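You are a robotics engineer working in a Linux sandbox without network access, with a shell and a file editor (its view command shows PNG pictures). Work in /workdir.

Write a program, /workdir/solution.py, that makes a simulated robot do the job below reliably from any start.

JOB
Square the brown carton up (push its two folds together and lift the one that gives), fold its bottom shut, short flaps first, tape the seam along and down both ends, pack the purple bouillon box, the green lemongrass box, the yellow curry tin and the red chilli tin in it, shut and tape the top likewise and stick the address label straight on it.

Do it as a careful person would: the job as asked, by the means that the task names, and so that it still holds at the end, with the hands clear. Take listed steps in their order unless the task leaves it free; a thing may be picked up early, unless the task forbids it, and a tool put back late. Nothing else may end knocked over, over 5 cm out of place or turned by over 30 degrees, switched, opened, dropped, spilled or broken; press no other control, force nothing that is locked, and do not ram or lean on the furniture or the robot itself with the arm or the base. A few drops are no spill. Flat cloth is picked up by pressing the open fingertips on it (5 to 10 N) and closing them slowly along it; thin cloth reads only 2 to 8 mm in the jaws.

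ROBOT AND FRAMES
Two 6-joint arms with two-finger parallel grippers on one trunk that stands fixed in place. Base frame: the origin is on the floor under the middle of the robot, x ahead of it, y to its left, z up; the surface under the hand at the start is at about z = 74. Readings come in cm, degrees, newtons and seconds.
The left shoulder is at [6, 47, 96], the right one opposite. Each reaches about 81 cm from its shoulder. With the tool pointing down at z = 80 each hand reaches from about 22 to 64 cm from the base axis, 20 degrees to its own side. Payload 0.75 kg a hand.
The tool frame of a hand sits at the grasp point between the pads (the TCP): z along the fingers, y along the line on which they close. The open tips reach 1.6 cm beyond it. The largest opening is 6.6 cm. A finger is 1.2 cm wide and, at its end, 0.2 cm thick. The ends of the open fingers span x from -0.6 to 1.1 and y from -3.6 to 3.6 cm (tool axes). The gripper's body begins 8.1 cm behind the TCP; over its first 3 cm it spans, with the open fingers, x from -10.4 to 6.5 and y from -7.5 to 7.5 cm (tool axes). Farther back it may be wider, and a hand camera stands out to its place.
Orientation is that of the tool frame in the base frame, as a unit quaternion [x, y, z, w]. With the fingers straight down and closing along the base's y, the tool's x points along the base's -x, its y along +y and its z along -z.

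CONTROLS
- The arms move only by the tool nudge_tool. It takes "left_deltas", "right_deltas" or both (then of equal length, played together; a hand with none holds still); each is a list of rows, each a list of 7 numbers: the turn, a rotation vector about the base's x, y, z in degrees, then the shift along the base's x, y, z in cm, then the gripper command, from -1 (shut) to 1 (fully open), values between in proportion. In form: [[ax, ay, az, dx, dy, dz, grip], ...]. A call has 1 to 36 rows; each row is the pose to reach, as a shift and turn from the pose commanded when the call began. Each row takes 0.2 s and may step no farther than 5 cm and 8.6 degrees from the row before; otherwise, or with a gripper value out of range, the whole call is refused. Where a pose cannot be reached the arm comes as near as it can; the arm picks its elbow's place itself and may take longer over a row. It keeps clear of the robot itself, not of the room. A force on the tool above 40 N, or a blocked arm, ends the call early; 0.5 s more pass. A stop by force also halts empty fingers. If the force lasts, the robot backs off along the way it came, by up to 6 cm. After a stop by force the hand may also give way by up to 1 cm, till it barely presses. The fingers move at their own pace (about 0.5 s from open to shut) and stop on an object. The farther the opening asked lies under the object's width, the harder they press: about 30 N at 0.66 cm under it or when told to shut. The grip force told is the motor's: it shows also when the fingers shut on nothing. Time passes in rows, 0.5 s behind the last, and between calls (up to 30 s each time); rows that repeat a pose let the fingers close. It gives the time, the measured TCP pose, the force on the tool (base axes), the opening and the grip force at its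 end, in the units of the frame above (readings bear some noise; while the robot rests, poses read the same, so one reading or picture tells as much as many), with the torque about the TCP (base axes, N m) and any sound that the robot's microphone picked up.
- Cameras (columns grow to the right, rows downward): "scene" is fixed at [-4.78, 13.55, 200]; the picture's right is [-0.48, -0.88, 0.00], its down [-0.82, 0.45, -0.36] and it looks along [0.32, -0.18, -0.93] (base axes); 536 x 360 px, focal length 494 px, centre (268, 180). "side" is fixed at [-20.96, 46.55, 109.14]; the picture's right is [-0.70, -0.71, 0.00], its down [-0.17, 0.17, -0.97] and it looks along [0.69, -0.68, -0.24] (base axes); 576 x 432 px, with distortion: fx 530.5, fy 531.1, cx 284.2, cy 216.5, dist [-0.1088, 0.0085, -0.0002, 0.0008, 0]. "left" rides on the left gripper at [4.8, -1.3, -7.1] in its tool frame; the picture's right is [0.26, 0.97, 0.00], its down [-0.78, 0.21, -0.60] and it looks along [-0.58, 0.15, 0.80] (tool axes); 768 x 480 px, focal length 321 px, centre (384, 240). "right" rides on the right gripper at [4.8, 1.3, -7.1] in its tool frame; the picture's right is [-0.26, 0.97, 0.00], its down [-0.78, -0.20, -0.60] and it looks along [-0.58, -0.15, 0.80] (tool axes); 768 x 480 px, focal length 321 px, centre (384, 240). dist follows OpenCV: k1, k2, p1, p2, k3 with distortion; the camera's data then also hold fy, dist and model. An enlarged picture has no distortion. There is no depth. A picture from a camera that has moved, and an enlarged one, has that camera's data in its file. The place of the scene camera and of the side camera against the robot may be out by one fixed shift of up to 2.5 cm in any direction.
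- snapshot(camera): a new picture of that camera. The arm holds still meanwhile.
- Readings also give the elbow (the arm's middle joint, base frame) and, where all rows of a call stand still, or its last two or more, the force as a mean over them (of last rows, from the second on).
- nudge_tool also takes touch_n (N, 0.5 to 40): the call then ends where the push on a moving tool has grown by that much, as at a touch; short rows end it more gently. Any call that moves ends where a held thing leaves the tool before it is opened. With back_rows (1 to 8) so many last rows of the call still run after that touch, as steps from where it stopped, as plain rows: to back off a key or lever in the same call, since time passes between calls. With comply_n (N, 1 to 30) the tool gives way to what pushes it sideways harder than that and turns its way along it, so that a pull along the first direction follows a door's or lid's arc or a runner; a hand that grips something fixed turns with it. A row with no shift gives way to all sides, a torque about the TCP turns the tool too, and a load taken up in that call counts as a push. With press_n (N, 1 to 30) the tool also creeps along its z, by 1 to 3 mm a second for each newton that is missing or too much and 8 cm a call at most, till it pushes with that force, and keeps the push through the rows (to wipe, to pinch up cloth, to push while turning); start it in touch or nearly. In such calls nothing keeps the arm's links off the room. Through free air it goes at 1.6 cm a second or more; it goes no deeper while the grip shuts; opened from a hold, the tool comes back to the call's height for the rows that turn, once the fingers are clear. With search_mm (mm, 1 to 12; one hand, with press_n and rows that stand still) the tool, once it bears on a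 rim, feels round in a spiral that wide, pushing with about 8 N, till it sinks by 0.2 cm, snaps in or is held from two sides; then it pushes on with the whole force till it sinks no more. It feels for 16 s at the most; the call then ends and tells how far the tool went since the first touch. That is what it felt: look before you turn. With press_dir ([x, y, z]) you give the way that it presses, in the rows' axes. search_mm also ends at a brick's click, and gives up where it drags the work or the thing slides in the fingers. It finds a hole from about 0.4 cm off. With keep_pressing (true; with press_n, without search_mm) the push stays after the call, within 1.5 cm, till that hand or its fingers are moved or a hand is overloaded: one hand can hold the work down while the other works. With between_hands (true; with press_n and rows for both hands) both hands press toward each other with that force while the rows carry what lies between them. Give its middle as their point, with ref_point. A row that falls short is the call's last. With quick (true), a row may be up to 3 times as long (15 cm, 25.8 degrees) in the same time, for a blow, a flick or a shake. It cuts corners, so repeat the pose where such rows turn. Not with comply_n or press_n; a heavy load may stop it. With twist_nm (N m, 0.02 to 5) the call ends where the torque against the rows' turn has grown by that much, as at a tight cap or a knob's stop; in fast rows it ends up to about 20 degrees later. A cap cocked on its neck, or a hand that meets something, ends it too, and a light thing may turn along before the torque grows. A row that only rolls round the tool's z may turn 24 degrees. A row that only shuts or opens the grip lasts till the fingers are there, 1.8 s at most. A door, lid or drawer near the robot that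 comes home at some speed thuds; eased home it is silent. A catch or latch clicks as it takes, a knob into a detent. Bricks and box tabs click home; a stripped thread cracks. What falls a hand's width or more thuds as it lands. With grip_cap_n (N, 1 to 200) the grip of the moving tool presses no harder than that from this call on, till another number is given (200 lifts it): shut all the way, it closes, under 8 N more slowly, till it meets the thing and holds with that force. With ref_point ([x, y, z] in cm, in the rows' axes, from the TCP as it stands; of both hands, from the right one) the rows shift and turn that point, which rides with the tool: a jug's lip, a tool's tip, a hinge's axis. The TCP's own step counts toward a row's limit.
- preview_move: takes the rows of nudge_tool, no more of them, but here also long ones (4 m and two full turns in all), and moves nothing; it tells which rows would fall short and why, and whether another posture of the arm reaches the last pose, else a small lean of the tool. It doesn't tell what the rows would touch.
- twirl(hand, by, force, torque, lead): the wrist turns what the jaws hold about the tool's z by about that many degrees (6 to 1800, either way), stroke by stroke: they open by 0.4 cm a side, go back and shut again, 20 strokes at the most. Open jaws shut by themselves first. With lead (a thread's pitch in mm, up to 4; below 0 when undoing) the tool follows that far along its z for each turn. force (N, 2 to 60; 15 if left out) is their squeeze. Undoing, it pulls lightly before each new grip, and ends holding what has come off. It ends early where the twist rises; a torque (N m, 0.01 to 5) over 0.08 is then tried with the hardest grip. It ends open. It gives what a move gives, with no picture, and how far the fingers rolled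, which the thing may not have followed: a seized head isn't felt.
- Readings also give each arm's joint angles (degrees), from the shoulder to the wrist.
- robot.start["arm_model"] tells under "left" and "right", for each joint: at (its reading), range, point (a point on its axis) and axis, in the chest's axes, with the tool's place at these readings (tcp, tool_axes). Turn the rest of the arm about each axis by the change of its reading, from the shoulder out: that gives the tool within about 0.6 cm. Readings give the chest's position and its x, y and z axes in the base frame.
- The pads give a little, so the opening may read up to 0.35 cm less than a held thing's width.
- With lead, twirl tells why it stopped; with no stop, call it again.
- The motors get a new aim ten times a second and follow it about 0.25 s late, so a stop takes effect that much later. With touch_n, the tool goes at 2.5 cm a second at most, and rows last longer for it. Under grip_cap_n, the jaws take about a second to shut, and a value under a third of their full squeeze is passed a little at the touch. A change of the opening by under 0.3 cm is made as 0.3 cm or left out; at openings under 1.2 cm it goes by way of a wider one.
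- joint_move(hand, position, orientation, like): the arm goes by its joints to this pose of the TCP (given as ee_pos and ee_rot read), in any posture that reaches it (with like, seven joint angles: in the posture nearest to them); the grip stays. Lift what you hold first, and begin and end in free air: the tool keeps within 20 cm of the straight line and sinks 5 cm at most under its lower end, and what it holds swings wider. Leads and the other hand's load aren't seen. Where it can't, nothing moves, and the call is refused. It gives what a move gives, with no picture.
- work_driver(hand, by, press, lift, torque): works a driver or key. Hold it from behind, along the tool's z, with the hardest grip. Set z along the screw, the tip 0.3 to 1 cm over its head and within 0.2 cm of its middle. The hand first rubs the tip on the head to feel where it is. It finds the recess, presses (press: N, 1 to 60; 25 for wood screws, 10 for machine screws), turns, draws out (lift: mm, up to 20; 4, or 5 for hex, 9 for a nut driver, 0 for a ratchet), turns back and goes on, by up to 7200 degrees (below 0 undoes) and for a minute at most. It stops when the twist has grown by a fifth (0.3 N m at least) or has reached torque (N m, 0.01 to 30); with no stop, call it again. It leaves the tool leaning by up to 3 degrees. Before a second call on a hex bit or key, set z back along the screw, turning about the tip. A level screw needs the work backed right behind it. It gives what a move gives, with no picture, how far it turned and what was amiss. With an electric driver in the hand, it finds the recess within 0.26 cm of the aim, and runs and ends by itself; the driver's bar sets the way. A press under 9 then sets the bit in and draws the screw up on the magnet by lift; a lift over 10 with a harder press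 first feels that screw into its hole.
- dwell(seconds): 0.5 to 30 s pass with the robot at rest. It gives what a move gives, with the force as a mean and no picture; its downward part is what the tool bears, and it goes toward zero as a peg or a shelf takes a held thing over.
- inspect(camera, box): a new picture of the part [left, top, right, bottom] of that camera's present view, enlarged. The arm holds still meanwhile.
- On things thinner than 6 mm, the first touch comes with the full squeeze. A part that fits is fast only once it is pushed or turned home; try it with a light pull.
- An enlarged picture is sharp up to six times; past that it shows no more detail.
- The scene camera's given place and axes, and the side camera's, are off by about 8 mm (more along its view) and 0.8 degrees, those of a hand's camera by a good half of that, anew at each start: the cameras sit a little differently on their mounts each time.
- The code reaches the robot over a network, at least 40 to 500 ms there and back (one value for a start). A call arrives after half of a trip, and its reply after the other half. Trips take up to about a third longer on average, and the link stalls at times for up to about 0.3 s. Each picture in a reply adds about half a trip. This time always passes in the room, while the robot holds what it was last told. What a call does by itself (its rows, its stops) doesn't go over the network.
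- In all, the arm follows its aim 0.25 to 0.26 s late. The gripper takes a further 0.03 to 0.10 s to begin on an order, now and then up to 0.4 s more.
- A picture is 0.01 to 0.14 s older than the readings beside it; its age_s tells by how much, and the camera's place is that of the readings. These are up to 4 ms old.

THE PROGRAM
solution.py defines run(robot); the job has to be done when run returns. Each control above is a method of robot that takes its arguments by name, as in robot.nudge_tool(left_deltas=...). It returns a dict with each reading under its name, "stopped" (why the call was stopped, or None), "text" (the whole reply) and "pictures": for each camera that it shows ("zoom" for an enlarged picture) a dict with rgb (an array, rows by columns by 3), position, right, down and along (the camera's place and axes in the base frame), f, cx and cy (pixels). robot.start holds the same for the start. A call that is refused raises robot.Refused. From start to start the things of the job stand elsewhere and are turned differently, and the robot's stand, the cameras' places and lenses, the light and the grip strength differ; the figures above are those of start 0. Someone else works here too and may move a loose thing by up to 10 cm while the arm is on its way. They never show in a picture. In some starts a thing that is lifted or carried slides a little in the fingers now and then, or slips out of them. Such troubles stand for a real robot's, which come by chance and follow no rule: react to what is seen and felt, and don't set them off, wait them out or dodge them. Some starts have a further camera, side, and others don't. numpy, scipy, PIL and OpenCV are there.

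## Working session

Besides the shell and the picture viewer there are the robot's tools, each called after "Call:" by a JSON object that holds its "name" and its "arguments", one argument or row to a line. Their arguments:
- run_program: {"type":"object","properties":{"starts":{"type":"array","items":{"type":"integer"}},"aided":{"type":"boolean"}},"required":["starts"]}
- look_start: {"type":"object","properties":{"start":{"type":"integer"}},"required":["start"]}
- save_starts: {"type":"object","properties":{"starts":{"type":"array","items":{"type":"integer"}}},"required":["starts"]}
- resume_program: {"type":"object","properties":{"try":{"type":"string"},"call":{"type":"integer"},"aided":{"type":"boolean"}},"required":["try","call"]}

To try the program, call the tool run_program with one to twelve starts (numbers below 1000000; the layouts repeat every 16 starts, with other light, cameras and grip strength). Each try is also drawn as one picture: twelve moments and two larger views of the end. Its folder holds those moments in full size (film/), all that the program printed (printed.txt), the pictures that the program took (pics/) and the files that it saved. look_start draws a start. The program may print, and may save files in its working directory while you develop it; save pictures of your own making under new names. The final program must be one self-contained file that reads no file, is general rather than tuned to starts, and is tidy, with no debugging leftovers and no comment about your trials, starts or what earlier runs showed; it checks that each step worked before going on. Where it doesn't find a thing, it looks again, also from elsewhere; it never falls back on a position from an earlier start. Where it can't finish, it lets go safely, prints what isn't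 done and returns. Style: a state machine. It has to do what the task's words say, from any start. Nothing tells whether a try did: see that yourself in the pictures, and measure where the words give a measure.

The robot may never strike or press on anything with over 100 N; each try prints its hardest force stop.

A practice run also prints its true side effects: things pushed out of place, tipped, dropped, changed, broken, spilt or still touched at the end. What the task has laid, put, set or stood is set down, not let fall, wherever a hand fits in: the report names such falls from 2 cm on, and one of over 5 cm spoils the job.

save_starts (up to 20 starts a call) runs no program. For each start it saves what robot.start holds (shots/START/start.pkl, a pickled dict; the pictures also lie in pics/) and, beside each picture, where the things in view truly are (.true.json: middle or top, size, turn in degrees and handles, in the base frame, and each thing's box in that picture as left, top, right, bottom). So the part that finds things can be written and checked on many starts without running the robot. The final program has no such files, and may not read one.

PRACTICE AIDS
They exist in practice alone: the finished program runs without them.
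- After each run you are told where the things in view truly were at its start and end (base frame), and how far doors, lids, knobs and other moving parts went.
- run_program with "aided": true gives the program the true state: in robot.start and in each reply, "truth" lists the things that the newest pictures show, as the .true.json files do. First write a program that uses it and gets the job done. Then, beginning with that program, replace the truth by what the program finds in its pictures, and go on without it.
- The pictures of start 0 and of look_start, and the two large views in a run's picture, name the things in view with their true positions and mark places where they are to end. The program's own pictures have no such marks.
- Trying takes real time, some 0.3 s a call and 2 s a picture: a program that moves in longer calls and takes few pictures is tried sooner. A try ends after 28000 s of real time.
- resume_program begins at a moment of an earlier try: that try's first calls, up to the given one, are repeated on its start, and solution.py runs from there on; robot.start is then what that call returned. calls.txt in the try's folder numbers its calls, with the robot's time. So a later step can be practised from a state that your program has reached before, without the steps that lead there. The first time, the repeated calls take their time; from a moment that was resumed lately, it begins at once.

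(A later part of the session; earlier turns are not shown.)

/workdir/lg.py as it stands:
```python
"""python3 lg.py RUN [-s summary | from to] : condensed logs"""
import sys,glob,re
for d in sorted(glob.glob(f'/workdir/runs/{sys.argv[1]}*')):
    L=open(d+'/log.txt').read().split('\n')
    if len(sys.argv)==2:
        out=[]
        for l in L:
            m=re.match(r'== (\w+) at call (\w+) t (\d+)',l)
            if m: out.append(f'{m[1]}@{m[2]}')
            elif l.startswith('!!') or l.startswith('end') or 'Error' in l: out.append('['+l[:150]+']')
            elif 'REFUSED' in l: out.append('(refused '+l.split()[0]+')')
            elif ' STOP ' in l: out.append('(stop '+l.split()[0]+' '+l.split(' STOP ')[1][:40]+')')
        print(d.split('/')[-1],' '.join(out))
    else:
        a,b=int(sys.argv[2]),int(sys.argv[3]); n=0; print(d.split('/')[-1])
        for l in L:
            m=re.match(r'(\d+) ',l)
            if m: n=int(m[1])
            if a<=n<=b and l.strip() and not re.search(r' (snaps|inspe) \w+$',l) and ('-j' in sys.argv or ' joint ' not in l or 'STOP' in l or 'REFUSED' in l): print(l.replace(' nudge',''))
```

```bash
cd /workdir && cat src/p2_arms.py
```

```text
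# ---------------------------------------------------------------------- arms

LIMITS = np.array([[-175, 175], [-104, 70], [24, 178], [-175, 175], [-105, 126], [-175, 175]], float)
UPPER_ARM, FOREARM, HAND = np.hypot(6, 30), 30.0, 20.0
ELBOW_KINK = np.degrees(np.arctan2(6, 30))
TOOL_AXES = np.column_stack([-Z, Y, X])
PARKED = V(-40, -25, 120, 0, 50, 0)
FURNITURE = [block(np.eye(4), (-50, 150), (-150, 150), (0, TABLE)),
             block(np.eye(4), (-30, 19), (-150, 150), (0, 85)),
             block(np.eye(4), (19, 150), (-150, -56), (0, 83)),
             block(np.eye(4), (19, 150), (36, 150), (0, 83))]


def hand_points(sign, width):
    """Points on the fingers, their rail, the wrist, the camera and its counterpart (tool frame)."""
    fingers = [(sx * (0.55 + 0.33 * d if d < 7 else 2.0), sy * (width / 2 + y), TIP - d)
               for d in (0, 1.5, 3, 4.5, 6.4, 8.5) for sx in (1, -1) for sy in (1, -1)
               for y in (0.07 * max(0, d - 1.5), min(2.6, 0.2 + 0.37 * d))]
    return np.vstack([fingers, grid((-3, 2.7), (-7.5, 7.5), (-11, -8.1), (3, 8, 2)), grid((-3.5, 2), (-2.5, 2.5), (-22, -11), (2, 2, 5)),
                      grid((4.3, 6.5), (-1.3 * sign - 1.2, -1.3 * sign + 1.2), (-9.5, -7)),
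                      grid((-11.5, -5), (-2.3, 2.3), (-14, -9), (4, 3, 2))])


class Arm:
    """One arm. All of its poses and joint angles are true ones: the readings plus the calibrated offsets."""

    def __init__(self, hands, side):
        self.hands, self.side, self.sign = hands, side, 1 if side == 'left' else -1
        self.shoulder = V(6, 47 * self.sign, 96)
        self.base = [block(pose(p=self.shoulder), (-11, 11), (-11, 11), (-30, 14), 11)]
        self.offset = np.zeros(6)
        self.shapes = [hand_points(self.sign, w) for w in range(8)]
        self.held = np.zeros((0, 3))
        self.jaws = OPEN
        # Per big joint: the way it last ran, its sag and dead band, and the doubt about those two.
        self.way = np.zeros(3)
        self.slack = np.array([[0, 0.12], [-0.5, 0.65], [-0.2, 0.38]])
        self.doubt = np.array([np.diag(d) for d in ((0.05, 0.005), (0.2, 0.05), (0.2, 0.03))])

    def read(self, reply):
        self.reading = np.delete(V(*reply[self.side + '_joint angles']), 2)
        self.read_pose = pose(Rotation.from_quat(reply[self.side + '_ee_rot']).as_matrix(), reply[self.side + '_ee_pos'])
        self.force = V(*reply[self.side + '_wrist_force'])
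        self.moment = V(*reply[self.side + '_moment']) * 100
        self.width = reply[self.side + '_grip_width']

    def resume(self):
        """Take the present pose as the commanded one, as the robot does after a stop."""
        self.command, self.goal, self.way = self.read_pose, self.pose, np.zeros(3)

    @property
    def q(self):
        return self.reading + self.offset

    @property
    def pose(self):
        return self.correction(self.reading, self.offset) @ self.read_pose

    @property
    def tip(self):
        return at(self.pose, (0, 0, TIP))

    @property
    def lag(self):
        return self.goal[:3, 3] - self.pose[:3, 3]

    def correction(self, reading, offset):
        return self.forward(reading + offset) @ inv(self.forward(reading))

    def chain(self, q):
        """Tool pose, elbow and wrist."""
        R = turn(Z, -self.sign * q[0]) @ turn(Y, q[1])
        elbow = self.shoulder + R @ V(6, 0, 30)
        R = R @ turn(Y, q[2] - 90)
        wrist = elbow + R[:, 0] * FOREARM
        R = R @ turn(X, -self.sign * q[3]) @ turn(Y, q[4]) @ turn(X, -self.sign * q[5])
        return pose(R @ TOOL_AXES, wrist + R[:, 0] * HAND), elbow, wrist

    def forward(self, q):
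        return self.chain(q)[0]

    def postures(self, T):
        """Both wrist postures for a pose; out of reach the elbow lies beyond its limit."""
        w = T[:3, 3] - HAND * T[:3, 2] - self.shoulder
        d = np.clip(norm(w), 5, UPPER_ARM + FOREARM - 0.02)
        corner = lambda a, b, c: np.degrees(np.arccos((a * a + b * b - c * c) / (2 * a * b)))
        q1 = bearing((w[2], np.hypot(w[0], w[1]))) - corner(UPPER_ARM, d, FOREARM) - ELBOW_KINK
        q2 = 180 - corner(UPPER_ARM, FOREARM, d) + ELBOW_KINK
        R = (turn(Z, bearing(w)) @ turn(Y, q1 + q2 - 90)).T @ T[:3, :3] @ TOOL_AXES.T
        bend = np.degrees(np.arccos(np.clip(R[0, 0], -1, 1)))
        return [V(-self.sign * bearing(w), q1, q2, -self.sign * bearing((-f * R[2, 0], f * R[1, 0])), f * bend,
                  -self.sign * bearing((f * R[0, 2], f * R[0, 1]))) for f in (1, -1)]

    def margin(self, q):
        """Degrees to the nearest joint limit or to the straight wrist."""
        q = q - self.offset
        return min((q - LIMITS[:, 0]).min(), (LIMITS[:, 1] - q).min(), abs(q[4]) - 6)

    def track(self, poses, q):
        """The joint angles that carry on from q through the poses."""
        out = []
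        for T in poses:
            q = q + min((wrap(p - q) for p in self.postures(T)), key=lambda d: np.abs(d).sum())
            out.append(q)
        return out

    def plan(self, path):
        """The margin and the first joint angles of the best posture for a path."""
        poses = dense(path)
        ways = [(min(map(self.margin, self.track(poses, q))), q) for q in self.postures(path[0])]
        return max(ways, key=lambda w: min(w[0], 10) - np.abs(w[1] - self.q).sum() / 200)

    def choose(self, options, path_of):
        """Of several options the one whose path is followed best."""
        def worth(option):
            path = path_of(option)
            margin, q = self.plan(path)
            room = distance(FURNITURE[1:], np.vstack([at(T, self.shapes[-1]) for T in path])).min()
            return min(margin, 12) + 4 * min(room - 1, 0) - np.abs(q - self.q).sum() / 100
        return max(options, key=worth)

    def look_pose(self, eye, target, up):
        """The tool pose that sets the camera at eye, looking at target."""
        R = aim(target - eye, up) @ aim(V(-0.58, 0.15 * self.sign, 0.8), X).T
        return pose(R, eye - R @ V(4.8, -1.3 * self.sign, -7.1))

    def body(self, q, width=None):
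        """Points on the arm and on what it holds, and their radii."""
        T, elbow, wrist = self.chain(q)
        t = np.linspace(0, 1, 8)[:, None]
        links = np.vstack([wrist + t * (elbow - wrist), wrist + t[:3] * (T[:3, 3] - wrist), elbow + t[:5] * (self.shoulder - elbow)])
        hand = np.vstack([self.shapes[int(np.clip(round(self.width if width is None else width), 0, 7))], self.held])
        return np.vstack([at(T, hand), links]), np.r_[np.zeros(len(hand)), np.full(len(links), 3.5)]

    def lead(self, path):
        """Commands that carry the joints through their dead band onto the wanted poses."""
        track, out = self.track([self.goal] + path, self.q), []
        for before, q in zip(track, track[1:]):
            self.way = np.clip(self.way + (q - before)[:3] / 0.08, -1, 1)
            T = self.forward(q - self.offset + np.r_[self.slack[:, 0] + self.slack[:, 1] * self.way, 0, 0, 0])
            last = out[-1] if out else self.command
            out.append(blend(last, T, 1 / max(1, *gap(last, T) / (4.9, 8.4))))
        return out

    def learn(self, before):
        """Update sag and dead band from where a free move came to rest."""
        now = self.postures(self.read_pose)[0]
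        miss = self.postures(self.command)[0] - now
        for j in range(3):
            h = V(1, self.way[j])
            error = miss[j] - h @ self.slack[j]
            if abs(h[1]) == 1 and (self.reading[j] - before[j]) * h[1] > 0.3 and abs(error) < 1.2:
                P = self.doubt[j] + np.diag([0.02, 0.0005])
                gain = P @ h / (h @ P @ h + 0.04)
                self.slack[j] += gain * error
                self.doubt[j] = P - np.outer(gain, h @ P)

    def play(self, path, jaws, **how):
        self.hands.play({self: path}, {self: jaws}, **how)

    def move(self, path, jaws=None, **how):
        self.hands.move({self: path}, {} if jaws is None else {self: jaws}, **how)

    def shift(self, d, **how):
        self.move(shifted(self.goal, d), **how)

    def grip(self, jaws, hold=1, **how):
        self.move(self.goal, jaws, hold=hold, loaded=True, **how)

    def settle(self, T, times=2):
        """Correct the goal until the hand truly stands at T."""
        for _ in range(times):
            error = T[:3, 3] - self.pose[:3, 3]
            if norm(error) > 0.12:
                self.shift(0.8 * error, loaded=True)

    def feel(self, d, most, step=0.35):
        """Step along d until the hand stays behind; gives its pose at the touch."""
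        behind = np.clip(self.lag @ d, -0.2, 0.2)
        for _ in range(int(most / step) + 1):
            last = self.pose[:3, 3]
            self.shift(d * step, loaded=True)
            if (self.pose[:3, 3] - last) @ d < step / 2 and (self.lag @ d - behind > 0.45 or -self.force @ d > 11):
                return self.pose
        raise Trouble('felt nothing where a surface should be')

    def swing(self, q, splits=2):
        """Go to a posture by the joints, in shorter legs if the robot refuses; tells whether it got there."""
        T, like = self.forward(q - self.offset), np.insert(q - self.offset, 2, 0)
        try:
            reply = self.hands.call('joint_move', hand=self.side, position=T[:3, 3].tolist(), like=like.tolist(),
                                    orientation=Rotation.from_matrix(T[:3, :3]).as_quat().tolist())
        except self.hands.robot.Refused:
            return splits > 0 and all(self.swing(x, splits - 1) for x in ((self.q + q) / 2, q))
        self.resume()
        self.doubt[:, 0, 0] += (0.02, 0.4, 0.2)
        if reply['stopped']:
            raise Trouble(reply['stopped'])
        self.command = T
        return True

    def travel(self, q):
        if not any(all(self.swing(x) for x in self.hands.route(self, q, detour=k > 0)) for k in range(5)):
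            raise Trouble(f'the {self.side} arm found no way')

    def goto(self, path):
        """Go to the first pose of a path, clear of everything, in a posture that can follow the rest."""
        margin, q = self.plan(path)
        if margin < 0:
            raise Trouble(f'out of the {self.side} arm\'s reach')
        self.travel(q)


class Hands:
    """Both arms, and the obstacles that they keep clear of."""

    def __init__(self, robot):
        self.robot, self.obstacles, self.rng = robot, {}, np.random.default_rng(1)
        self.arms = self.left, self.right = Arm(self, 'left'), Arm(self, 'right')
        for arm in self.arms:
            arm.read(robot.start)
            arm.resume()

    def call(self, name, **args):
        reply = getattr(self.robot, name)(**args)
        for arm in self.arms:
            if arm.side + '_ee_pos' in reply:
                arm.read(reply)
        return reply

    def play(self, paths, jaws=None, loaded=False, carrying=False, **options):
        """One row per pose. loaded: the hands bear on something. carrying: losing a held thing is trouble."""
        n = max(map(len, paths.values()))
        padded = lambda rows: (list(rows) + [rows[-1]] * n)[:n]
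        paths = {arm: padded(path) for arm, path in paths.items()}
        jaws = {arm: padded(np.atleast_1d((jaws or {}).get(arm, arm.jaws))) for arm in paths}
        first, restarts, heard = 0, 0, ''
        while first < n:
            last, rows, before = min(n, first + 36), {}, {arm: arm.reading for arm in paths}
            for arm, path in paths.items():
                C, led = arm.command, arm.lead(path[first:last])
                rows[arm.side + '_deltas'] = [
                    np.r_[rotvec(T[:3, :3] @ C[:3, :3].T), T[:3, 3] - C[:3, 3], np.clip(2 * w / OPEN - 1, -1, 1)].tolist()
                    for T, w in zip(led, jaws[arm][first:last])]
                arm.command, arm.goal, arm.jaws = led[-1], path[last - 1], jaws[arm][last - 1]
            reply = self.call('nudge_tool', **rows, **options)
            stopped, heard = reply['stopped'], heard + str(reply.get('heard'))
            for arm in paths:
                if stopped or 'short' in reply['text']:
                    arm.resume()
                elif not loaded:
                    arm.learn(before[arm])
            if stopped:
                if carrying or 'held thing' not in stopped:
                    raise Trouble(stopped)
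                restarts += 1
                if restarts > 2:
                    break
                last = min(range(first, last), key=lambda i: sum(gap(paths[arm][i], arm.pose) @ (1, 0.25) for arm in paths))
            first = last
        self.heard = heard

    def move(self, goals, jaws=None, cm=3.0, deg=6.5, hold=1, **how):
        """Straight through each hand's waypoints, all hands in step."""
        goals = {arm: [arm.goal] + (g if isinstance(g, list) else [g]) for arm, g in goals.items()}
        for arm in jaws or {}:
            goals.setdefault(arm, [arm.goal, arm.goal])
        paths = {arm: [] for arm in goals}
        for i in range(max(map(len, goals.values())) - 1):
            legs = {arm: (g[min(i, len(g) - 1)], g[min(i + 1, len(g) - 1)]) for arm, g in goals.items()}
            n = max(steps_between(A, B, cm, deg) for A, B in legs.values())
            for arm, (A, B) in legs.items():
                paths[arm] += [blend(A, B, (k + 1) / n) for k in range(n)]
        self.play({arm: path + path[-1:] * hold for arm, path in paths.items()}, jaws, **how)

    def blocks(self, skip=()):
        return [b for name, blocks in self.obstacles.items() if name not in skip for b in blocks]

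    def room(self, arm, q, blocks=None, width=None):
        """Clearance of a posture from the furniture, the arm's own base and the blocks (by default all things)."""
        points, radii = arm.body(q, width)
        things = FURNITURE + (self.blocks() if blocks is None else blocks)
        return min((distance(things, points) - radii).min(), distance(arm.base, points[radii == 0]).min())

    def allows(self, arm, path, blocks=None, width=None, room=0.35):
        """Whether an arm can follow a path and has room at its waypoints."""
        if max(norm(T[:3, 3] - HAND * T[:3, 2] - arm.shoulder) for T in path) > UPPER_ARM + FOREARM - 1:
            return False
        margin, q = arm.plan(path)
        return margin > 4 and all(self.room(arm, x, blocks, width) > room for x in arm.track(path, q))

    def route(self, arm, b, detour, want=3.0):
        """Joint waypoints to the posture b that keep clear of everything, the other arm included."""
        other = self.left if arm is self.right else self.right
        peer, peer_radii = (x[::2] for x in other.body(other.q))
        a, rng = arm.q, self.rng

        def room(q):
            points, radii = arm.body(q)
            apart = np.linalg.norm(points[::2, None] - peer, axis=2) - radii[::2, None] - peer_radii
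            return min(self.room(arm, q), apart.min() - 2)

        def clear(p, q, room_p, room_q):
            A, B = arm.forward(p)[:3, 3], arm.forward(q)[:3, 3]
            n = int(np.abs((q - p) * (1, 1, 1, 0.4, 0.5, 0.3)).max() / 3) + 2
            for t in sorted(np.arange(1, n) / n, key=lambda t: abs(t - 0.5)):
                x = p + (q - p) * t
                P = arm.forward(x)[:3, 3]
                if P[2] < min(A[2], B[2]) - 4 or norm(P - A - (B - A) * t) > 16:
                    return False
                if room(x) < min(want, room_p - 0.3 + 8 * t, room_q - 0.3 + 8 * (1 - t)):
                    return False
            return True

        ends = room(a), room(b)
        if not detour and clear(a, b, *ends):
            return [b]
        trees = [[a]], [[b]]
        for tree, q, end in zip(trees, (a, b), ends):
            T = arm.forward(q)
            for z in (8, 16) if end < want + 2 else ():
                x = arm.track([shifted(T, (Z + unit(arm.shoulder - T[:3, 3]) / 4) * z)], q)[0]
                if arm.margin(x) > 4 and x[2] > 45 and room(x) > want and clear(q, x, end, 9):
                    tree.append([q, x])
        for k in range(1200):
            x = a + (b - a) * rng.uniform() + rng.normal(0, (14, 12, 14, 20, 20, 20)) * (0.5 + k % 400 / 150) - (8, 12, 0, 0, 0, 0)
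            if arm.margin(x) < 4 or x[2] < 55 or x[0] > 85 or room(x) < want + 0.5:
                continue
            links = []
            for tree, end in zip(trees, ends):
                near = sorted(tree[1:], key=lambda way: np.abs(way[-1] - x).sum())[:3]
                links.append(next((way for way in tree[:1] + near if clear(way[-1], x, end if len(way) == 1 else 9, 9)), None))
            if all(links):
                return links[0][1:] + [x] + links[1][::-1]
            for tree, way in zip(trees, links):
                if way:
                    tree.append(way + [x])
        raise Trouble(f'no free way for the {arm.side} arm')
```

```bash
cd /workdir && cat src/p4_things.py; cat tl.sh; cat lib.py
```

```text
# -------------------------------------------------------------------- things

BOARD, FLAP = 0.35, 7.55
FRONT, RIGHT, BACK, LEFT = range(4)
HALVES = 11, 7.5, 11, 7.5
CUBE = grid((0, 1), (0, 1), (0, 1))
ROLLER, HANDLE = V(14.15, -5.05, 0), V(-4.8, -1.8, 0)
GUN_LEVEL = 2.9


def carton_solids(square, upper, lower):
    """Walls and flaps in the front wall's frame: x along it, y from the upper flaps to the lower ones, z inward.
    square is the angle between the walls; a flap's angle is 0 when open and 90 when shut."""
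    across, corner, out = V(cosd(square), 0, sind(square)), V(-11, 0, BOARD / 2), []
    for k, (d, length) in enumerate(((X, 22), (across, 15), (-X, 22), (-across, 15))):
        outward, half = V(d[2], 0, -d[0]), (5.1, 4.72)[k % 2]
        out.append(corner - Y * half + CUBE @ np.array([d * length, Y * 2 * half, outward * BOARD]))
        for end, a in ((-Y, upper[k]), (Y, lower[k])):
            along, face = end * cosd(a) - outward * sind(a), outward * cosd(a) + end * sind(a)
            hinge = corner + end * half + (outward - face) * BOARD / 2 + d * BOARD
            out.append(hinge + CUBE @ np.array([d * (length - 2 * BOARD), along * FLAP, face * BOARD]))
        corner = corner + d * length
    return np.array(out)


def alike(*solids):
    """The solids with equally many corners."""
    return np.array([np.resize(S, (max(map(len, solids)), 3)) for S in solids])


FLAT_CARTON = carton_solids(2, [0] * 4, [0] * 4) + Z * BOARD / 2
GUN_RED = alike(drum(3.7, 0.9, 3.7, (2.4, 2.6)), grid((-15.3, -2.4), (-2.85, -0.75), (-1.5, 1.5)))
GUN_TAPE = alike(drum(3.7, 0.9, 5.42, (-2.4, 2.4)), drum(*ROLLER[:2], 1.25, (-2.4, 2.4)))


class Thing:
    """Something rigid that lies on the table. place is its x, y and yaw, once it has been seen.
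    extents are the blocks that it takes up; region and yaws tell where it is sought."""

    def __init__(self, name, colour, solids, extents, region, yaws, around=None):
        self.name, self.colour, self.solids, self.extents = name, colour, solids, extents
        self.region, self.yaws, self.around, self.place, self.level = region, yaws, around, None, 0.0

    def posed(self, place):
        return shifted(on_table(*place), Z * self.level)

    @property
    def pose(self):
        return self.posed(self.place)

    @property
    def points(self):
        return at(self.pose, self.solids).reshape(-1, 3)

    def blocks(self, place=None):
        return [block(self.posed(self.place if place is None else place), *extent) for extent in self.extents]

    def fit(self, views, place, spread=0.8, reach=12):
        """Refine a place; tells whether the thing is there."""
        spread = spread, spread, 5 * spread if len(self.yaws) > 1 else 1e-3
        fit = Fit(views, self.colour, lambda x: at(self.posed(x), self.solids), place, spread, reach)
        found = fit.share > 0.55 and fit.count > 14 and np.trace(fit.cov[:2, :2]) < 0.06
        if found:
            self.place = fit.x
        return found

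    def seek(self, view, region=None):
        """The likeliest place in a picture, or None."""
        top = TABLE + self.level + self.solids[0][:, 2].max() - 0.3
        score, *place = search(view, self.colour, self.solids, top, region or self.region, self.yaws, self.around)
        return V(*place) if score > 0.3 else None


class Good(Thing):
    """One of the things to pack; row is its side of the carton."""

    def __init__(self, name, colour, size, row):
        length, self.width, self.height = size
        self.row, self.round, r = row, length == self.width, self.width / 2
        extent = (-length / 2, length / 2), (-r, r), (0, self.height)
        if self.round:
            solids = alike(drum(0, 0, r - 0.3, (self.height - 0.05, self.height)), drum(0, 0, r - 0.12, (0, self.height - 0.9)))
            self.hull = drum(0, 0, r, extent[2])
        else:
            solids, self.hull = alike(grid(*extent)), grid(*extent, 4)
        super().__init__(name, colour, solids, [extent + (r * self.round,)], (18, 68, -34, 36), [0] if self.round else range(0, 180, 6))

    def grasp(self, side, lean, off=0.0, roll=0.0):
        """Tool pose in the thing's frame; the hand leans toward the given side, where its camera is, and rolls across it."""
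        return pose(turn(Z, side)) @ tip_pose(turn(X, roll) @ aim(tilt(-X, lean), X), V(off, roll / 70, self.height - 2.5 + abs(roll) / 25))

    def sides(self, step):
        return range(0, 360, step if self.round else 180)


def new_things():
    """The goods in the order of packing, the flat carton, the tape gun and the label on its feeder."""
    goods = [Good('purple bouillon box', 'purple', (9.8, 5.0, 3.2), 1), Good('green lemongrass box', 'green', (11.0, 4.4, 3.4), -1),
             Good('yellow curry tin', 'yellow', (5.2, 5.2, 3.8), 1), Good('red chilli tin', 'red', (4.6, 4.6, 3.6), -1)]
    flat = Thing('carton', 'card', FLAT_CARTON, [((-11.4, 26.4), (-12.7, 12.7), (0, 1.4))], (22, 62, -36, 10), range(-150, -28, 4))
    gun = Thing('tape gun', 'red', GUN_RED + Z * GUN_LEVEL,
                [((-15.4, -2), (-3, -0.6), (0, 4.6)), ((-1.8, 9.2), (-4.6, 6.4), (0, 6), 5.5), ((-3, 15.4), (-6.3, -1), (0, 5.5))],
                (26, 72, -68, -20), range(-80, 81, 4))
    paper, feeder = ((-5.7, 5.7), (-3.8, 3.8), (7.48, 7.52)), ((-3.4, 8.5), (-6, 6), (0, 7.5))
    overhang = (-6, 0), (-4.1, 4.1), (5.4, 7.8)
    label = Thing('address label', 'paper', alike(grid(*paper)), [overhang, feeder], (42, 70, -4, 32), range(-50, 51, 4), [grid(*feeder)])
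    return goods, flat, gun, label


class Box:
    """The erected carton, which stands on its open flaps or, once upright, on its taped bottom.
    state holds its x, y and yaw, the angle between its walls and the angles of its upper and lower flaps.
    known names the upper flaps whose angle is certain: the short ones while untouched, and all once they are shut.
    Its frame lies on the table under its middle, with x along the seam to the right and y to the back."""

    def __init__(self, place, square, upright):
        self.name, self.upright, self.level = 'carton', upright, 5.25 if upright else 12.6
        self.state = np.r_[place, square, [0] * 4, [90 * upright] * 4].astype(float)
        self.top, self.known = self.level + 5.1 + BOARD, {LEFT, RIGHT}

    @property
    def pose(self):
        return on_table(*self.state[:3])

    @property
    def flaps(self):
        return self.state[4:8]

    def solids(self, state):
        T = on_table(*state[:3]) @ pose(np.column_stack([X, -Z, Y]), Z * self.level - 7.5 * heading(state[3]) - Y * BOARD / 2)
        return at(T, carton_solids(state[3], state[4:8], state[8:]))

    @property
    def points(self):
        return self.solids(self.state).reshape(-1, 3)

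    def blocks(self):
        """The space within the walls, up to the highest flap, and the upper flaps."""
        x = 11 + BOARD + 7.5 * abs(cosd(self.state[3]))
        return [block(self.pose, (-x, x), (-7.5 - BOARD, 7.5 + BOARD), (0, self.points[:, 2].max() - TABLE))] + [
            block(self.hinge(k) @ pose(turn(X, -self.flaps[k])), (-half, half), (-BOARD, 3 * (self.flaps[k] < 10)), (0, FLAP))
            for k, half in enumerate(HALVES)]

    def room_inside(self, points):
        """Clearance from the inner faces of the upper flaps and, with a margin as the hand could land on their rim, of the walls."""
        walls = [block(self.hinge(k), (-half, half), (-9, 0), (-10, 0)) for k, half in enumerate(HALVES)]
        flaps = [block(self.hinge(k) @ pose(turn(X, -self.flaps[k])), (-half, half), (-9, 0), (0, FLAP)) for k, half in enumerate(HALVES)]
        return min(distance(walls, points).min() - 0.6, distance(flaps, points).min())

    def hinge(self, k):
        """Frame in the middle of an upper flap's crease: y inward, z up."""
        across = heading(self.state[3])
        middle, inward = ((-7.5 * across, Y), (11 * X, np.cross(Z, across)), (7.5 * across, -Y), (-11 * X, np.cross(across, Z)))[k]
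        return self.pose @ pose(np.column_stack([np.cross(inward, Z), inward, Z]), middle + Z * (self.level + (5.1, 4.72)[k % 2]))

    def short_flap_angle(self, k, views):
        """The angle at which a short flap's free edge lies on the sharpest change from card to something else."""
        def contrast(view, card, a):
            edge = at(self.hinge(k), [on_flap(a, FLAP, -BOARD / 2, x) for x in range(-6, 7)])
            uv = view.pixel(edge)
            d = unit(uv[-1] - uv[0])[::-1] * (1, -1) * 0.55 * view.f / view.local(edge)[:, 2:]
            d *= np.sign(d[6] @ (view.pixel(self.hinge(k)[:3, 3]) - uv[6]))
            free = ((uv > 20) & (uv < view.size - 20)).all(1) & (sample(view.dark, uv + d) + sample(view.dark, uv - d) < 1.2)
            if free.sum() < 4:
                return 0.05
            uv, d = uv[free], d[free]
            on_card = np.minimum(sample(card, uv + d), sample(card, uv + 2 * d)) > 0.4
            steps = [np.median((sample(x, uv + d) - sample(x, uv - d)) * on_card) for x in (np.log(view.light), view.chroma)]
            return np.abs(steps).sum() * on_card.mean() ** 2
        cards = [view.tint('card') * (view.chroma < 0.8) for view in views]
        return max(range(-10, 108, 3), key=lambda a: sum(np.sqrt(contrast(*x, a)) for x in zip(views, cards)) * (1.1 if a > 82 else 1))

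    def fit(self, views, least, wide=False):
        """Refine the state by the carton's silhouette, of which at least that share must be found; wide looks far around."""
        state = self.state.copy()
        vary = lambda i, values: likeliest(views, 'card', self.solids, [state + np.eye(12)[i] * (x - state[i]) for x in values])
        for span in (12, 6, 3) if wide else ():
            for i, scale in ((0, 1), (1, 1), (2, 5), (0, 1), (1, 1), (2, 5)):
                state = vary(i, state[i] + scale * np.linspace(-span, span, 13))
        free = np.array([k not in self.known for k in range(-4, 8)])
        spread = np.r_[1, 1, 4, 2.5, [6] * 4, [0.5 if self.upright else 5] * 4]
        fit = Fit(views, 'card', self.solids, state, np.where(free, spread, 0.01), 24, 3.0)
        found = fit.share > least and fit.count > 50
        if found:
            self.state = fit.x
        return found


def on_flap(a, r, off=0.0, x=0.0):
    """In a hinge's frame: the point r from the crease and off above the outer face of a flap at the angle a."""
    return V(x, r * sind(a) - (BOARD + off) * cosd(a), r * cosd(a) + (BOARD + off) * sind(a))


def flap_pinch(a, camera, lean=0.0, r=5.3, x=0.0):
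    """Tool pose round a flap, with the camera toward x (1) or -x (-1) and the hand leaning that way."""
    return tip_pose(turn(X, -a) @ aim(tilt(-camera * X, lean), camera * X), on_flap(a, r, -BOARD / 2, x))


def fingertip(p, camera, out, lean=0.0, width=OPEN):
    """Tool pose with the inner fingertip at p, the hand tilted out over the wall."""
    R = aim(tilt(Y, out) * cosd(lean) - camera * X * sind(lean), camera * X)
    return tip_pose(R, p, np.sign(R[1, 1]) * (width / 2 + 0.1))


def give(a, most):
    """How far arm and carton yield while a flap is pushed through the angle a."""
    return Y * most * np.clip(a / 25, 0, 1) * max(0, cosd(a)) * (1 + a / 150)


def tuck(camera, first, out):
    """Rows of angle, tool pose and opening that push a short flap round and squeeze it to its wall."""
    rows = []
    for a in np.r_[np.arange(first, 90, 7.5), np.linspace(90, 161, 10)]:
        p = on_flap(a, np.interp(a, (90, 161), (5.6, 4.7)), 0.1, -1.5 * camera) + give(a, 1.0)
        t = np.interp(a, (0, 80, 161), (out, 22, 17))
        width = OPEN if a < 100 else min(OPEN, (p[1] + 0.3) / cosd(t))
        rows.append((a, fingertip(p, camera, t, np.interp(a, (50, 100), (0, 12)), width), width))
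    return rows


def gun_pose(x, z, lean):
    """The hanging gun in the frame of the carton's top: its roller at x and z, its handle leaning to the left."""
    along = tilt(X, lean)
    R = np.column_stack([along, np.cross(-Y, along), -Y])
    return pose(R, V(x, 0, z) - R @ ROLLER)
#!/bin/bash
# compact log of a run with probes
python3 lg.py $1 ${2:-0} ${3:-9999} | sed 's/truth front.*mid/mid/; s/truth front.*read/mid read/; s/roll:[0-9]*<//; s/] [a-z0-9 ]* read\[/] read[/' | awk '/^      mid/{printf " %s", $0; next}{printf "\n%s", $0}' | tr -s ' ' | cut -c1-${4:-215}; echo
"""exec the parts into one namespace: from lib import *"""
import glob,os,sys,pickle,json,time
for _f in sorted(glob.glob('/workdir/src/p*.py')): exec(compile(open(_f).read(),_f,'exec'),globals())
np.set_printoptions(precision=2,suppress=True,linewidth=170)
def load_pic(path):
    p=json.load(open(path.replace('.png','.json'))); p={k:(np.array(v,float) if isinstance(v,list) else v) for k,v in p.items()}
    p['rgb']=cv2.imread(path)[...,::-1].copy(); return p
def drawn(view,solids,colour=None):
    im=np.ascontiguousarray(view.rgb[...,::-1]); S=view.local(np.array(solids))
    for uv,W in view.outlines(S).values(): cv2.polylines(im,[np.round(uv*8).astype(np.int32)],True,(255,200,0),1,cv2.LINE_AA,3)
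    r=colour and view.rim(S)
    if r:
        st=np.maximum(r[4],.9); f,g,h=find_edges(view.tint(colour),view.hidden(colour),r[2],r[3]*st[:,None],5); hit=g&(np.abs(f*st/r[4])<2.5)
        for p,a,b in zip(r[2],hit,h):
            if a or not b: cv2.circle(im,tuple(np.round(p).astype(int).tolist()),2,(0,255,0) if a else (0,0,255),-1)
    return im
class _R:
    start={}; Refused=KeyError
def load_job(path):
    class U(pickle.Unpickler):
        def persistent_load(s,p): return _R if p=='robot' else globals()[p]
    h=open(path,'rb'); pickle.load(h); return U(h).load()
```

```bash
cd /workdir && ls runs/116_start77/*.pkl | head -40; grep '^!!\|^==\|STOP' runs/116_start77/log.txt | head -50; cat runs/116_start77/printed.txt | tail -12 | cut -c1-200
```

```text
runs/116_start77/box_196.pkl
runs/116_start77/box_197.pkl
runs/116_start77/box_201.pkl
runs/116_start77/box_209.pkl
runs/116_start77/box_218.pkl
runs/116_start77/box_222.pkl
runs/116_start77/box_237.pkl
runs/116_start77/box_246.pkl
runs/116_start77/box_252.pkl
runs/116_start77/box_258.pkl
runs/116_start77/box_289.pkl
runs/116_start77/box_297.pkl
runs/116_start77/box_325.pkl
runs/116_start77/box_336.pkl
runs/116_start77/box_344.pkl
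runs/116_start77/box_353.pkl
runs/116_start77/box_357.pkl
runs/116_start77/box_364.pkl
runs/116_start77/box_365.pkl
runs/116_start77/box_371.pkl
runs/116_start77/box_378.pkl
runs/116_start77/box_388.pkl
runs/116_start77/box_389.pkl
runs/116_start77/box_401.pkl
runs/116_start77/box_413.pkl
runs/116_start77/box_427.pkl
runs/116_start77/box_441.pkl
runs/116_start77/box_453.pkl
runs/116_start77/job_132.6_make_room.pkl
runs/116_start77/job_168.0_make_room.pkl
runs/116_start77/job_183.7_make_room.pkl
runs/116_start77/job_183.7_stand_up.pkl
runs/116_start77/job_235.7_square.pkl
runs/116_start77/job_280.8_short_flaps.pkl
runs/116_start77/job_342.0_long_flaps.pkl
runs/116_start77/job_373.1_fetch_gun.pkl
runs/116_start77/job_394.1_hang_gun.pkl
runs/116_start77/job_4.9_calibrate.pkl
runs/116_start77/job_404.7_tape.pkl
runs/116_start77/job_461.3_return_gun.pkl
== survey at call None t 0 cpu 0
== calibrate at call 2 t 5 cpu 1
== take_stock at call 63 t 84 cpu 5
== make_room at call 63 t 84 cpu 5
== make_room at call 100 t 133 cpu 22
== make_room at call 127 t 168 cpu 27
== make_room at call 142 t 184 cpu 29
== stand_up at call 142 t 184 cpu 29
== square at call 177 t 236 cpu 30
== short_flaps at call 195 t 281 cpu 30
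230 331s short_flaps:1584 nudge L4 tip[30.8 -9.2 87.7] lag[0 0.1 -1 ] a1 F[4 -4 1] w2.18 STOP stopped in row 4 (left hand): the held thing left the tool; the commanded pose is now the measured one
== long_flaps at call 234 t 342 cpu 33
== fetch_gun at call 256 t 373 cpu 34
== hang_gun at call 267 t 394 cpu 35
== tape at call 277 t 405 cpu 35
== return_gun at call 314 t 461 cpu 36
== check_tape at call 322 t 489 cpu 36
== turn_over at call 335 t 503 cpu 37
== open_top at call 350 t 532 cpu 37
== pack at call 387 t 582 cpu 40
!! pack: no way to get at the purple bouillon box
== pack at call 400 t 617 cpu 78
!! pack: no way to get at the purple bouillon box
== pack at call 412 t 651 cpu 117
!! pack: no way to get at the purple bouillon box
== pack at call 426 t 686 cpu 156
!! pack: no way to get at the purple bouillon box
== pack at call 440 t 720 cpu 194
!! pack: no way to get at the purple bouillon box
== pack at call 452 t 755 cpu 232
!! pack: no way to get at the purple bouillon box
!! Not done: pack the goods, fold its top, tape its top, stick the label on.
pack: no way to get at the purple bouillon box
pack: no way to get at the purple bouillon box
pack: no way to get at the purple bouillon box
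pack: no way to get at the purple bouillon box
pack: no way to get at the purple bouillon box
pack: no way to get at the purple bouillon box
Not done: pack the goods, fold its top, tape its top, stick the label on.
```

```bash
cd /workdir && cat dry.py; cat devhook.py
```

```text
"""kinematic dry run with stubbed vision: python3 dry.py [-v] layouts..."""
import sys, inspect as _i; sys.path.insert(0,'/workdir')
import lib; from lib import *
LAY=pickle.load(open('/workdir/tmp/lay.pkl','rb'))
FLAT={9:(48,-12,-102),10:(33,-17,-61),14:(46,-15,-107)}; GUN={12:(44,-52,-5),13:(42,-56,5),8:(49.6,-33.4,8),1:(44,-50,-12)}
class Refused(Exception): pass
def where():
    return [f.function+':'+str(f.lineno) for f in _i.stack(0) if 'p5_' in f.filename or 'p6_' in f.filename][:1]
class Mock:
    Refused=Refused
    def __init__(s,n):
        s.start=pickle.load(open(f'/workdir/shots/{n}/start.pkl','rb')); s.r={k:v for k,v in s.start.items() if k!='pictures'}; s.n=s.t=s.pics=0; s.notes={}
        s.cmd={h:pose(Rotation.from_quat(s.r[h+'_ee_rot']).as_matrix(),s.r[h+'_ee_pos']) for h in ('left','right')}
        s.q={h:np.delete(np.array(s.r[h+'_joint angles'],float),2) for h in s.cmd}
    def note(s,what,val):
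        k=(where()[0],what); s.notes[k]=min(s.notes.get(k,99),val)
    def put(s,h,T,g=None):
        s.cmd[h]=T; s.r[h+'_ee_pos']=T[:3,3].tolist(); s.r[h+'_ee_rot']=Rotation.from_matrix(T[:3,:3]).as_quat().tolist(); s.r[h+'_joint angles']=np.insert(s.q[h],2,0).tolist()
        if g is not None:
            w=3.3*(g+1)
            if w<0.05:
                F={f.function:f for f in _i.stack(0)}; G=[f.frame.f_locals['good'] for n,f in F.items() if n in('take','set_down','pack')]
                w=G[0].width if G else 2.2 if h=='right' and {'fetch_gun','hang_gun','tape','lay_gun'}&set(F) else 0.2
            s.r[h+'_grip_width']=w
    def reply(s): s.n+=1; return dict(s.r,stopped=None,text='',heard='snap rip')
    def nudge_tool(s,**k):
        H=s.job.hands; C=dict(s.cmd); n=len(k.get('left_deltas') or k['right_deltas']); s.t+=0.2*n+0.9
        for i in range(n):
            for a in H.arms:
                h=a.side; rows=k.get(h+'_deltas')
                if not rows: continue
                r=rows[i]; T=pose(spin(V(*r[:3]))@C[h][:3,:3],C[h][:3,3]+r[3:6]); g=gap(T,s.cmd[h]); assert g[0]<=5 and g[1]<=8.6,g
                q=a.track([T],s.q[h])[0]; m=a.margin(q); s.q[h]=q; s.put(h,T,r[6])
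                if m<3: s.note(h+' margin q%d'%np.argmin(np.r_[np.minimum(q-LIMITS[:,0],LIMITS[:,1]-q),abs(q[4])-6]),m)
                P,R=a.body(q,s.r[h+'_grip_width'])
                if h=='right' and s.job.put_back==s.job.lay_gun and where()[0].startswith('tape'): P,R=np.vstack([P,at(T@inv(s.job.gun_grip),GUN_TAPE).reshape(-1,3)]),np.r_[R,np.zeros(72)]
                for name,b in list(H.obstacles.items())+[('keepout',FURNITURE[1:])]:
                    d=(distance(b,P)-R).min()
                    if name not in('carton','unseen') and d<0.3 and not(name=='tape gun' and 'gun' in where()[0]) and not(name=='address label' and 'stick' in where()[0]) and not where()[0].startswith(('take','release','set_down')): s.note(h+' near '+name,d)
            (P,R),(Q,S)=(a.body(s.q[a.side],s.r[a.side+'_grip_width']) for a in H.arms); d=(np.linalg.norm(P[:,None]-Q,axis=2)-R[:,None]-S).min()
            if d<2: s.note('hands apart',d)
        if 'pack' in where()[0] and s.job.box:
            d=s.job.box.room_inside(H.right.body(s.q['right'],s.r['right_grip_width'])[0][:-len(H.right.held)-16 or None])
            if d<0.6: s.note('shell '+s.job.loose[0].name[:6],d)
        return s.reply()
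    def joint_move(s,hand,position,orientation,like):
        q=np.delete(like,2); s.t+=1.5+np.abs(q-s.q[hand]).max()/45; s.q[hand]=q; s.put(hand,pose(Rotation.from_quat(orientation).as_matrix(),position)); return s.reply()
    def dwell(s,seconds): s.t+=seconds; return s.reply()
class Pic:
    def __init__(s,arm): s.arm=arm
def dry(n):
    rb=Mock(n); L=LAY[n]; J=rb.job=Job(rb); W={g.name:L[g.name] for g in J.goods}
    W['carton']=V(*FLAT[n]) if n in FLAT else L['brown carton']; W['tape gun']=V(*GUN[n]) if n in GUN else L['gun?']; W['address label']=L['address label']+(0,0,90); W['address label'][2]=(W['address label'][2]+90)%180-90
    def pic(arm=None,**k): rb.pics+=1; return Pic(arm)
    J.eyes.hand=pic; J.eyes.scene=lambda *a: pic(); J.eyes.calibrate=lambda *a: True; J.see_gun=lambda *w: True; lib.coverage=lambda *a: 1.0; Box.fit=lambda *a,**k: True; Box.short_flap_angle=lambda *a: 90; Job.check_shut=lambda s: None; lib.LOG=lambda *a: None
    def seek(t,view,region=None):
        if region: return place_of(J.box.pose@pose(p=(0,3.3*t.row,0))) if view.arm else None
        return (W[t.name] if t.place is None or t is J.flat else t.place).copy()
    def fit(t,views,place,*a): t.place=V(*place); return True
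    Thing.seek,Thing.fit=seek,fit; ev=[]; sp=J.scoop_place; mg=J.move_good
    def scoop(): r=sp(); J.target=r[0]; return r
    def moved(g,arm,K,p): ev.append(f'{g.name.split()[1][:4]}{arm.side[0].upper()}{g.place[:2].round().astype(int)}>{p[:2].round().astype(int)}'); mg(g,arm,K,p)
    def feel(a,d,most):
        if 'make_room' in where()[0]: ev.append(f'drag{W["carton"].round().astype(int)}>{J.target.round().astype(int)}'); W['carton']=J.target
        a.shift(d*1.0); return a.pose
    J.scoop_place,J.move_good,Arm.feel=scoop,moved,feel; Arm.learn=lambda *a: None
    for a in J.hands.arms: a.slack*=0
    t0=time.time(); state='survey'; k=0
    try:
        while state and k<60 and state!=os.environ.get("STOP"): last=state; state=getattr(J,state)(); k+=1
    except Trouble as e: ev.append(f'TROUBLE in {last}: {e} '+str([f'{f.name}:{f.lineno}' for f in __import__('traceback').extract_tb(e.__traceback__)][1:]))
    dry.job=J
    return f'{n} cpu {time.time()-t0:.0f} calls {rb.n} sim {rb.t:.0f} pics {rb.pics} '+' '.join(ev),{k:round(float(v),1) for k,v in rb.notes.items()}
if __name__=='__main__':
    from multiprocessing import Pool
    ns=[int(a) for a in sys.argv[1:]] or range(16); allnotes={}
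    for n,(line,notes) in zip(ns,Pool(min(8,os.cpu_count())).map(dry,ns,1) if len(ns)>1 else map(dry,ns)):
        print(line)
        for k,v in notes.items(): allnotes.setdefault(k,[]).append((v,n))
    for k,v in allnotes.items(): print('  ',*k,len(v),sorted(v)[:3])


# ---- development hook (not part of the final program)
import sys as _sys, os as _os, pickle as _pk, glob as _glob, re as _re, traceback as _tb, time as _time, builtins as _bi
np.set_printoptions(precision=1, suppress=True, linewidth=220)
_log = open('log.txt', 'w', buffering=1)
def LOG(*a): _bi.print(*a, file=_log)
def print(*a): LOG('!!', *a); _bi.print(*a)
def _where():
    f, out = _sys._getframe(1), []
    while f:
        s = f.f_locals.get('self')
        if isinstance(s, Bench) and f.f_code.co_name not in ('run', 'g', '<lambda>', '<listcomp>', '<dictcomp>', '<genexpr>'): out.append(f'{f.f_code.co_name}:{f.f_lineno}')
        f = f.f_back
    return '<'.join(out[:1] + out[1:][-1:])
def _drawn(view, solids, colour):
    im = np.ascontiguousarray(view.rgb[..., ::-1]); S = view.local(np.array(solids))
    for uv, W in view.outlines(S).values(): cv2.polylines(im, [np.round(np.clip(uv, -1e5, 1e5) * 8).astype(np.int32)], True, (255, 200, 0), 1, cv2.LINE_AA, 3)
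    r = view.rim(S)
    if r:
        st = np.maximum(r[4], .9); f, g, h = find_edges(view.tint(colour), view.hidden(colour), r[2], r[3] * st[:, None], 5); hit = g & (np.abs(f * st / r[4]) < 3)
        for p, a, b in zip(r[2], hit, h):
            if a or not b: cv2.circle(im, tuple(np.round(p).astype(int).tolist()), 2, (0, 255, 0) if a else (0, 0, 255), -1)
    return im
class _Tap:
    def __init__(s, robot): s.robot, s.start, s.Refused, s.n, s.job, s.truth, s.move, s.t, s.fits = robot, robot.start, robot.Refused, 0, None, {}, None, 0, 0
    def __getattr__(s, name):
        def call(**k):
            s.n += 1
            try: r = getattr(s.robot, name)(**k)
            except s.Refused as e: LOG(s.n, _where(), name, 'REFUSED', str(e)[:200]); s.n -= 1; raise
            s.t = r.get('time_s', s.t)
            if 'right_moment' in r: s.last = r
            if 'truth' in r: s.truth = {t['name']: t for t in r['truth']}
            line = f"{s.n} {s.t:.0f}s {_where()} {name[:5]}"
            if name in ('nudge_tool', 'joint_move', 'dwell'):
                s.move = s.n, r['time_s'], r['right_ee_pos']
                for a in s.job.hands.arms:
                    if a.side + '_deltas' in k or k.get('hand') == a.side:
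                        a.read(r)
                        line += f" {a.side[0].upper()}{len(k.get(a.side + '_deltas', []))} tip{a.tip} " + (f"lag{a.lag} a{gap(a.goal, a.pose)[1]:.0f} F{a.force.round()} w{a.width:.2f}" + (f" M{(s.job.box.pose[:3, :3].T @ a.moment).round()}" if ('tape' in _where() or 'exper' in _where()) and a.side == 'right' else '') if name != 'joint_move' else f'q{a.q.round()}')
                text = r['text']; extra = _re.findall(r'(?:heard|sound)[^\n]*', text) + [l for l in text.split('\n') if 'short' in l]
                line += ''.join(' | ' + x[:200] for x in extra) + (f" STOP {r['stopped']}" if r['stopped'] else '')
            else: line += ' ' + k.get('camera', '')
            LOG(_re.sub(r'\[ +', '[', _re.sub(r' +', ' ', line)).replace('. ', ' ').replace('.]', ']'))
            if name == 'nudge_tool' and _where().split('<')[-1].split(':')[0] in DEV.get('probe', ()):
                cv2.imwrite(f'f{s.n:03d}_probe.jpg', s.inspect(camera='scene', box=[160, 70, 428, 250])['pictures']['zoom']['rgb'][..., ::-1]); LOG('      ' + _true_box() + ''.join(_roller(v) for n, v in s.truth.items() if n == 'red tape gun' and 'tape' in _where()))
                if DEV.get('gunpics') and 'right_deltas' in k and 'red tape gun' in s.truth:
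                    j, tr = s.job, dict(s.truth); v = j.eyes.hand(j.right)
                    _pk.dump(dict(png=cv2.imencode('.png', v.rgb)[1], f=v.f, centre=v.centre, camera=v.camera, white=j.eyes.white['right'], tool=j.right.pose, grip=j.gun_grip, B=_tap.B, box=j.box.pose @ pose(p=Z * j.box.top), gun=tr['red tape gun'], w=j.right.width, where=_where()), open(f'gun_{s.n:03d}.pkl', 'wb'))
            return r
        return call
def _roller(v):
    j, t = _tap.job, _tap.truth; B = j.box.pose @ pose(p=Z * j.box.top)
    out = f" read{at(inv(B), at(j.right.pose @ inv(j.gun_grip), ROLLER))} G{_tap.last.get('right_grip_force')}"
    if 'brown carton' in t and 'brown carton back wall' in t:
        a, b = V(*t['brown carton']['centre']), V(*t['brown carton back wall']['centre']); m = (a + b) / 2
        yaw = t['brown carton']['yaw']; yaw += 180 * (abs(wrap(yaw - j.box.state[2])) > 90)
        _tap.B = pose(turn(Z, yaw), V(m[0], m[1], TABLE + j.box.top))
    else: _tap.B = B
    if not v.get('handles'): out += f" centre{at(inv(_tap.B), v['centre'])} model{at(inv(B), at(j.right.pose @ inv(j.gun_grip), 0 * X))}"
    if v.get('handles'):
        c, h = at(inv(_tap.B), v['centre']), at(inv(_tap.B), v['handles'][0]); d = unit(c - h); n = unit(np.cross(d, np.cross(-Y, d)))
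        x = turn(n, -np.degrees(np.arctan2(1.8, 9.35))) @ d
        G = inv(B) @ j.right.pose @ inv(j.gun_grip)
        out += f" true{c + x * ROLLER[0] + np.cross(n, x) * ROLLER[1]} lean {np.degrees(np.arctan2(x[0], -x[2])):.0f} read {np.degrees(np.arctan2(G[0, 0], -G[2, 0])):.0f}"
    return out
def _true_box():
    t = _tap.truth
    if 'brown carton' not in t: return ''
    c = t['brown carton']; out = f"truth front{V(*c['centre'])} yaw {c['yaw']} tilt {c['tilt']}"
    if 'brown carton back wall' in t: out += f" mid{(V(*c['centre']) + t['brown carton back wall']['centre']) / 2}"
    return out + ' ' + ' '.join(n.split()[2][0] + f"{v['now']:.0f}" for n, v in sorted(t.items()) if n.startswith('brown carton ') and 'now' in v and ('top' if _tap.job.box and _tap.job.box.upright else 'bottom') in n) + ''.join(f" sq{v['now']:.0f}" for n, v in t.items() if n == 'brown carton left wall')
_fit = Fit.__init__
def _fit2(self, views, colour, model, *a, **k):
    _fit(self, views, colour, model, *a, **k); _tap.fits += 1; tag = f'{_tap.n:03d}_{_tap.fits:03d}'
    line = f'    fit {tag} {colour} share {self.share:.2f} n {self.count}'
    if len(self.x) < 20:
        line += f' x{self.x} sd {np.sqrt(np.trace(self.cov[:2, :2])):.2f}'
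        T = _tap.truth
        if colour == 'tape': S = model(self.x); line += f' roll {S[0].mean(0)} roller {S[1].mean(0)}'
        if colour == 'card': line += '\n      ' + _true_box()
        for n, v in T.items():
            if colour != 'card' and (n.startswith(colour) and 'gun' not in n or colour in ('red', 'tape') and n == 'red tape gun' or colour == 'paper' and 'label' in n) and 'centre' in v: line += f" | {n.split()[-1]} {v['centre']} {v.get('yaw')} t{v.get('tilt')}"
    LOG(_re.sub(r'\[ +', '[', _re.sub(r'(?<=\S) +', ' ', line)))
    if len(self.x) < 20 or self.share < 0.8:
        for i, v in enumerate(views): cv2.imwrite(f'f{tag}_{i}.jpg', _drawn(v, model(self.x), colour), [cv2.IMWRITE_JPEG_QUALITY, 80])
Fit.__init__ = _fit2
_bfit = Box.fit
def _bfit2(self, views, *a, **k):
    before = self.state.copy(); r = _bfit(self, views, *a, **k)
    if _tap.truth:
        _pk.dump(dict(where=_where(), before=before, state=self.state, upright=self.upright, ok=r, truth=_tap.truth, q=[a.q for a in _tap.job.hands.arms], w=[a.width for a in _tap.job.hands.arms],
                  views=[dict(png=cv2.imencode('.png', v.rgb)[1], f=v.f, centre=v.centre, camera=v.camera, name=v.arm.side if v.arm else 'scene', white=_tap.job.eyes.white[v.arm.side if v.arm else 'scene']) for v in views]), open(f'box_{_tap.n:03d}.pkl', 'wb'))
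    return r
Box.fit = _bfit2
_cov = coverage
def coverage(view, points, aside):
    r = _cov(view, points, aside); im = np.ascontiguousarray(view.rgb[..., ::-1]); LOG('    coverage', r)
    for p in view.pixel(points): cv2.circle(im, tuple(np.round(np.clip(p, -1e4, 1e4)).astype(int).tolist()), 1, (255, 0, 0), -1)
    cv2.imwrite(f'f{_tap.n:03d}_cov.jpg', im); return r
class _P(_pk.Pickler):
    def persistent_id(s, o): return 'robot' if o is _tap else o.__name__ if isinstance(o, type) and globals().get(o.__name__) is o else None
class _U(_pk.Unpickler):
    def persistent_load(s, p): return _tap if p == 'robot' else globals()[p]
class _Stop(Exception): pass
def _state(name, f):
    def g(self):
        LOG(f'== {name} at call {_tap.move and _tap.move[0]} t {_tap.t:.0f} cpu {_time.process_time():.0f}')
        if _tap.move:
            with open(f'job_{_tap.move[1]:.1f}_{name}.pkl', 'wb') as h:
                _pk.dump((_tap.move, name), h); o = self.eyes.overview; keep = dict(o.__dict__)
                for k in ('rgb', 'light', 'hue', 'chroma', 'dark'): o.__dict__.pop(k, None)
                _P(h).dump(self); o.__dict__.update(keep)
        if name == DEV.get('stop') or (name, self.done) == DEV.get('stop'): raise _Stop
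        try: return f(self)
        except Trouble:
            LOG('   ', ' '.join(f'{x.name}:{x.lineno}' for x in _tb.extract_tb(_sys.exc_info()[2])[1:])); self.troubled = getattr(self, 'troubled', 0) + 1
            for cam in ('scene', 'left', 'right') if DEV.get('shots', 1) else ():
                cv2.imwrite(f'f{_tap.n + 1:03d}_trouble_{cam}.jpg', (self.eyes.scene(grid((25, 60), (-35, 5), (80, 80))) if cam == 'scene' else self.eyes.hand(getattr(self, cam))).rgb[..., ::-1])
            LOG('      ' + _true_box())
            if self.troubled > DEV.get('troubles', 99): LOG('!!', name, _sys.exc_info()[1]); _bi.print(name, _sys.exc_info()[1]); raise _Stop
            raise
    return g
for _n in DEV_STATES: setattr(Job, _n, _state(_n, getattr(Job, _n)))
def run(robot):
    global _tap
    _tap = _Tap(robot); t = robot.start['time_s']; state = 'survey'
    if t > 0:
        hits = []
        for p in sorted(_glob.glob(f'/workdir/runs/{DEV["src"]}*/job_*.pkl'), key=lambda p: -_os.path.getmtime(p)):
            move, name = _pk.load(open(p, 'rb'))
            if move[0] == DEV['call'] and DEV.get('state', name) == name: hits.append(p)
        h = open(hits[-1], 'rb'); _tap.move, state = _pk.load(h); job = _U(h).load(); _tap.n = _tap.move[0]; job.troubled = 0; LOG('resumed', hits[-1], np.subtract(_tap.move[2], robot.start['right_ee_pos']))
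        for a in job.hands.arms: a.read(robot.start)
        state = DEV.get('then', state); exec(DEV.get('fix', ''), globals(), dict(job=job))
    else: job = Job(_tap)
    _tap.job = job
    try: job.run(state)
    except _Stop: LOG('stopped')
    except Exception: LOG(_tb.format_exc()); _bi.print(_tb.format_exc()[-400:])
    LOG(f'end t {_tap.t:.0f} cpu {_time.process_time():.0f}')
```

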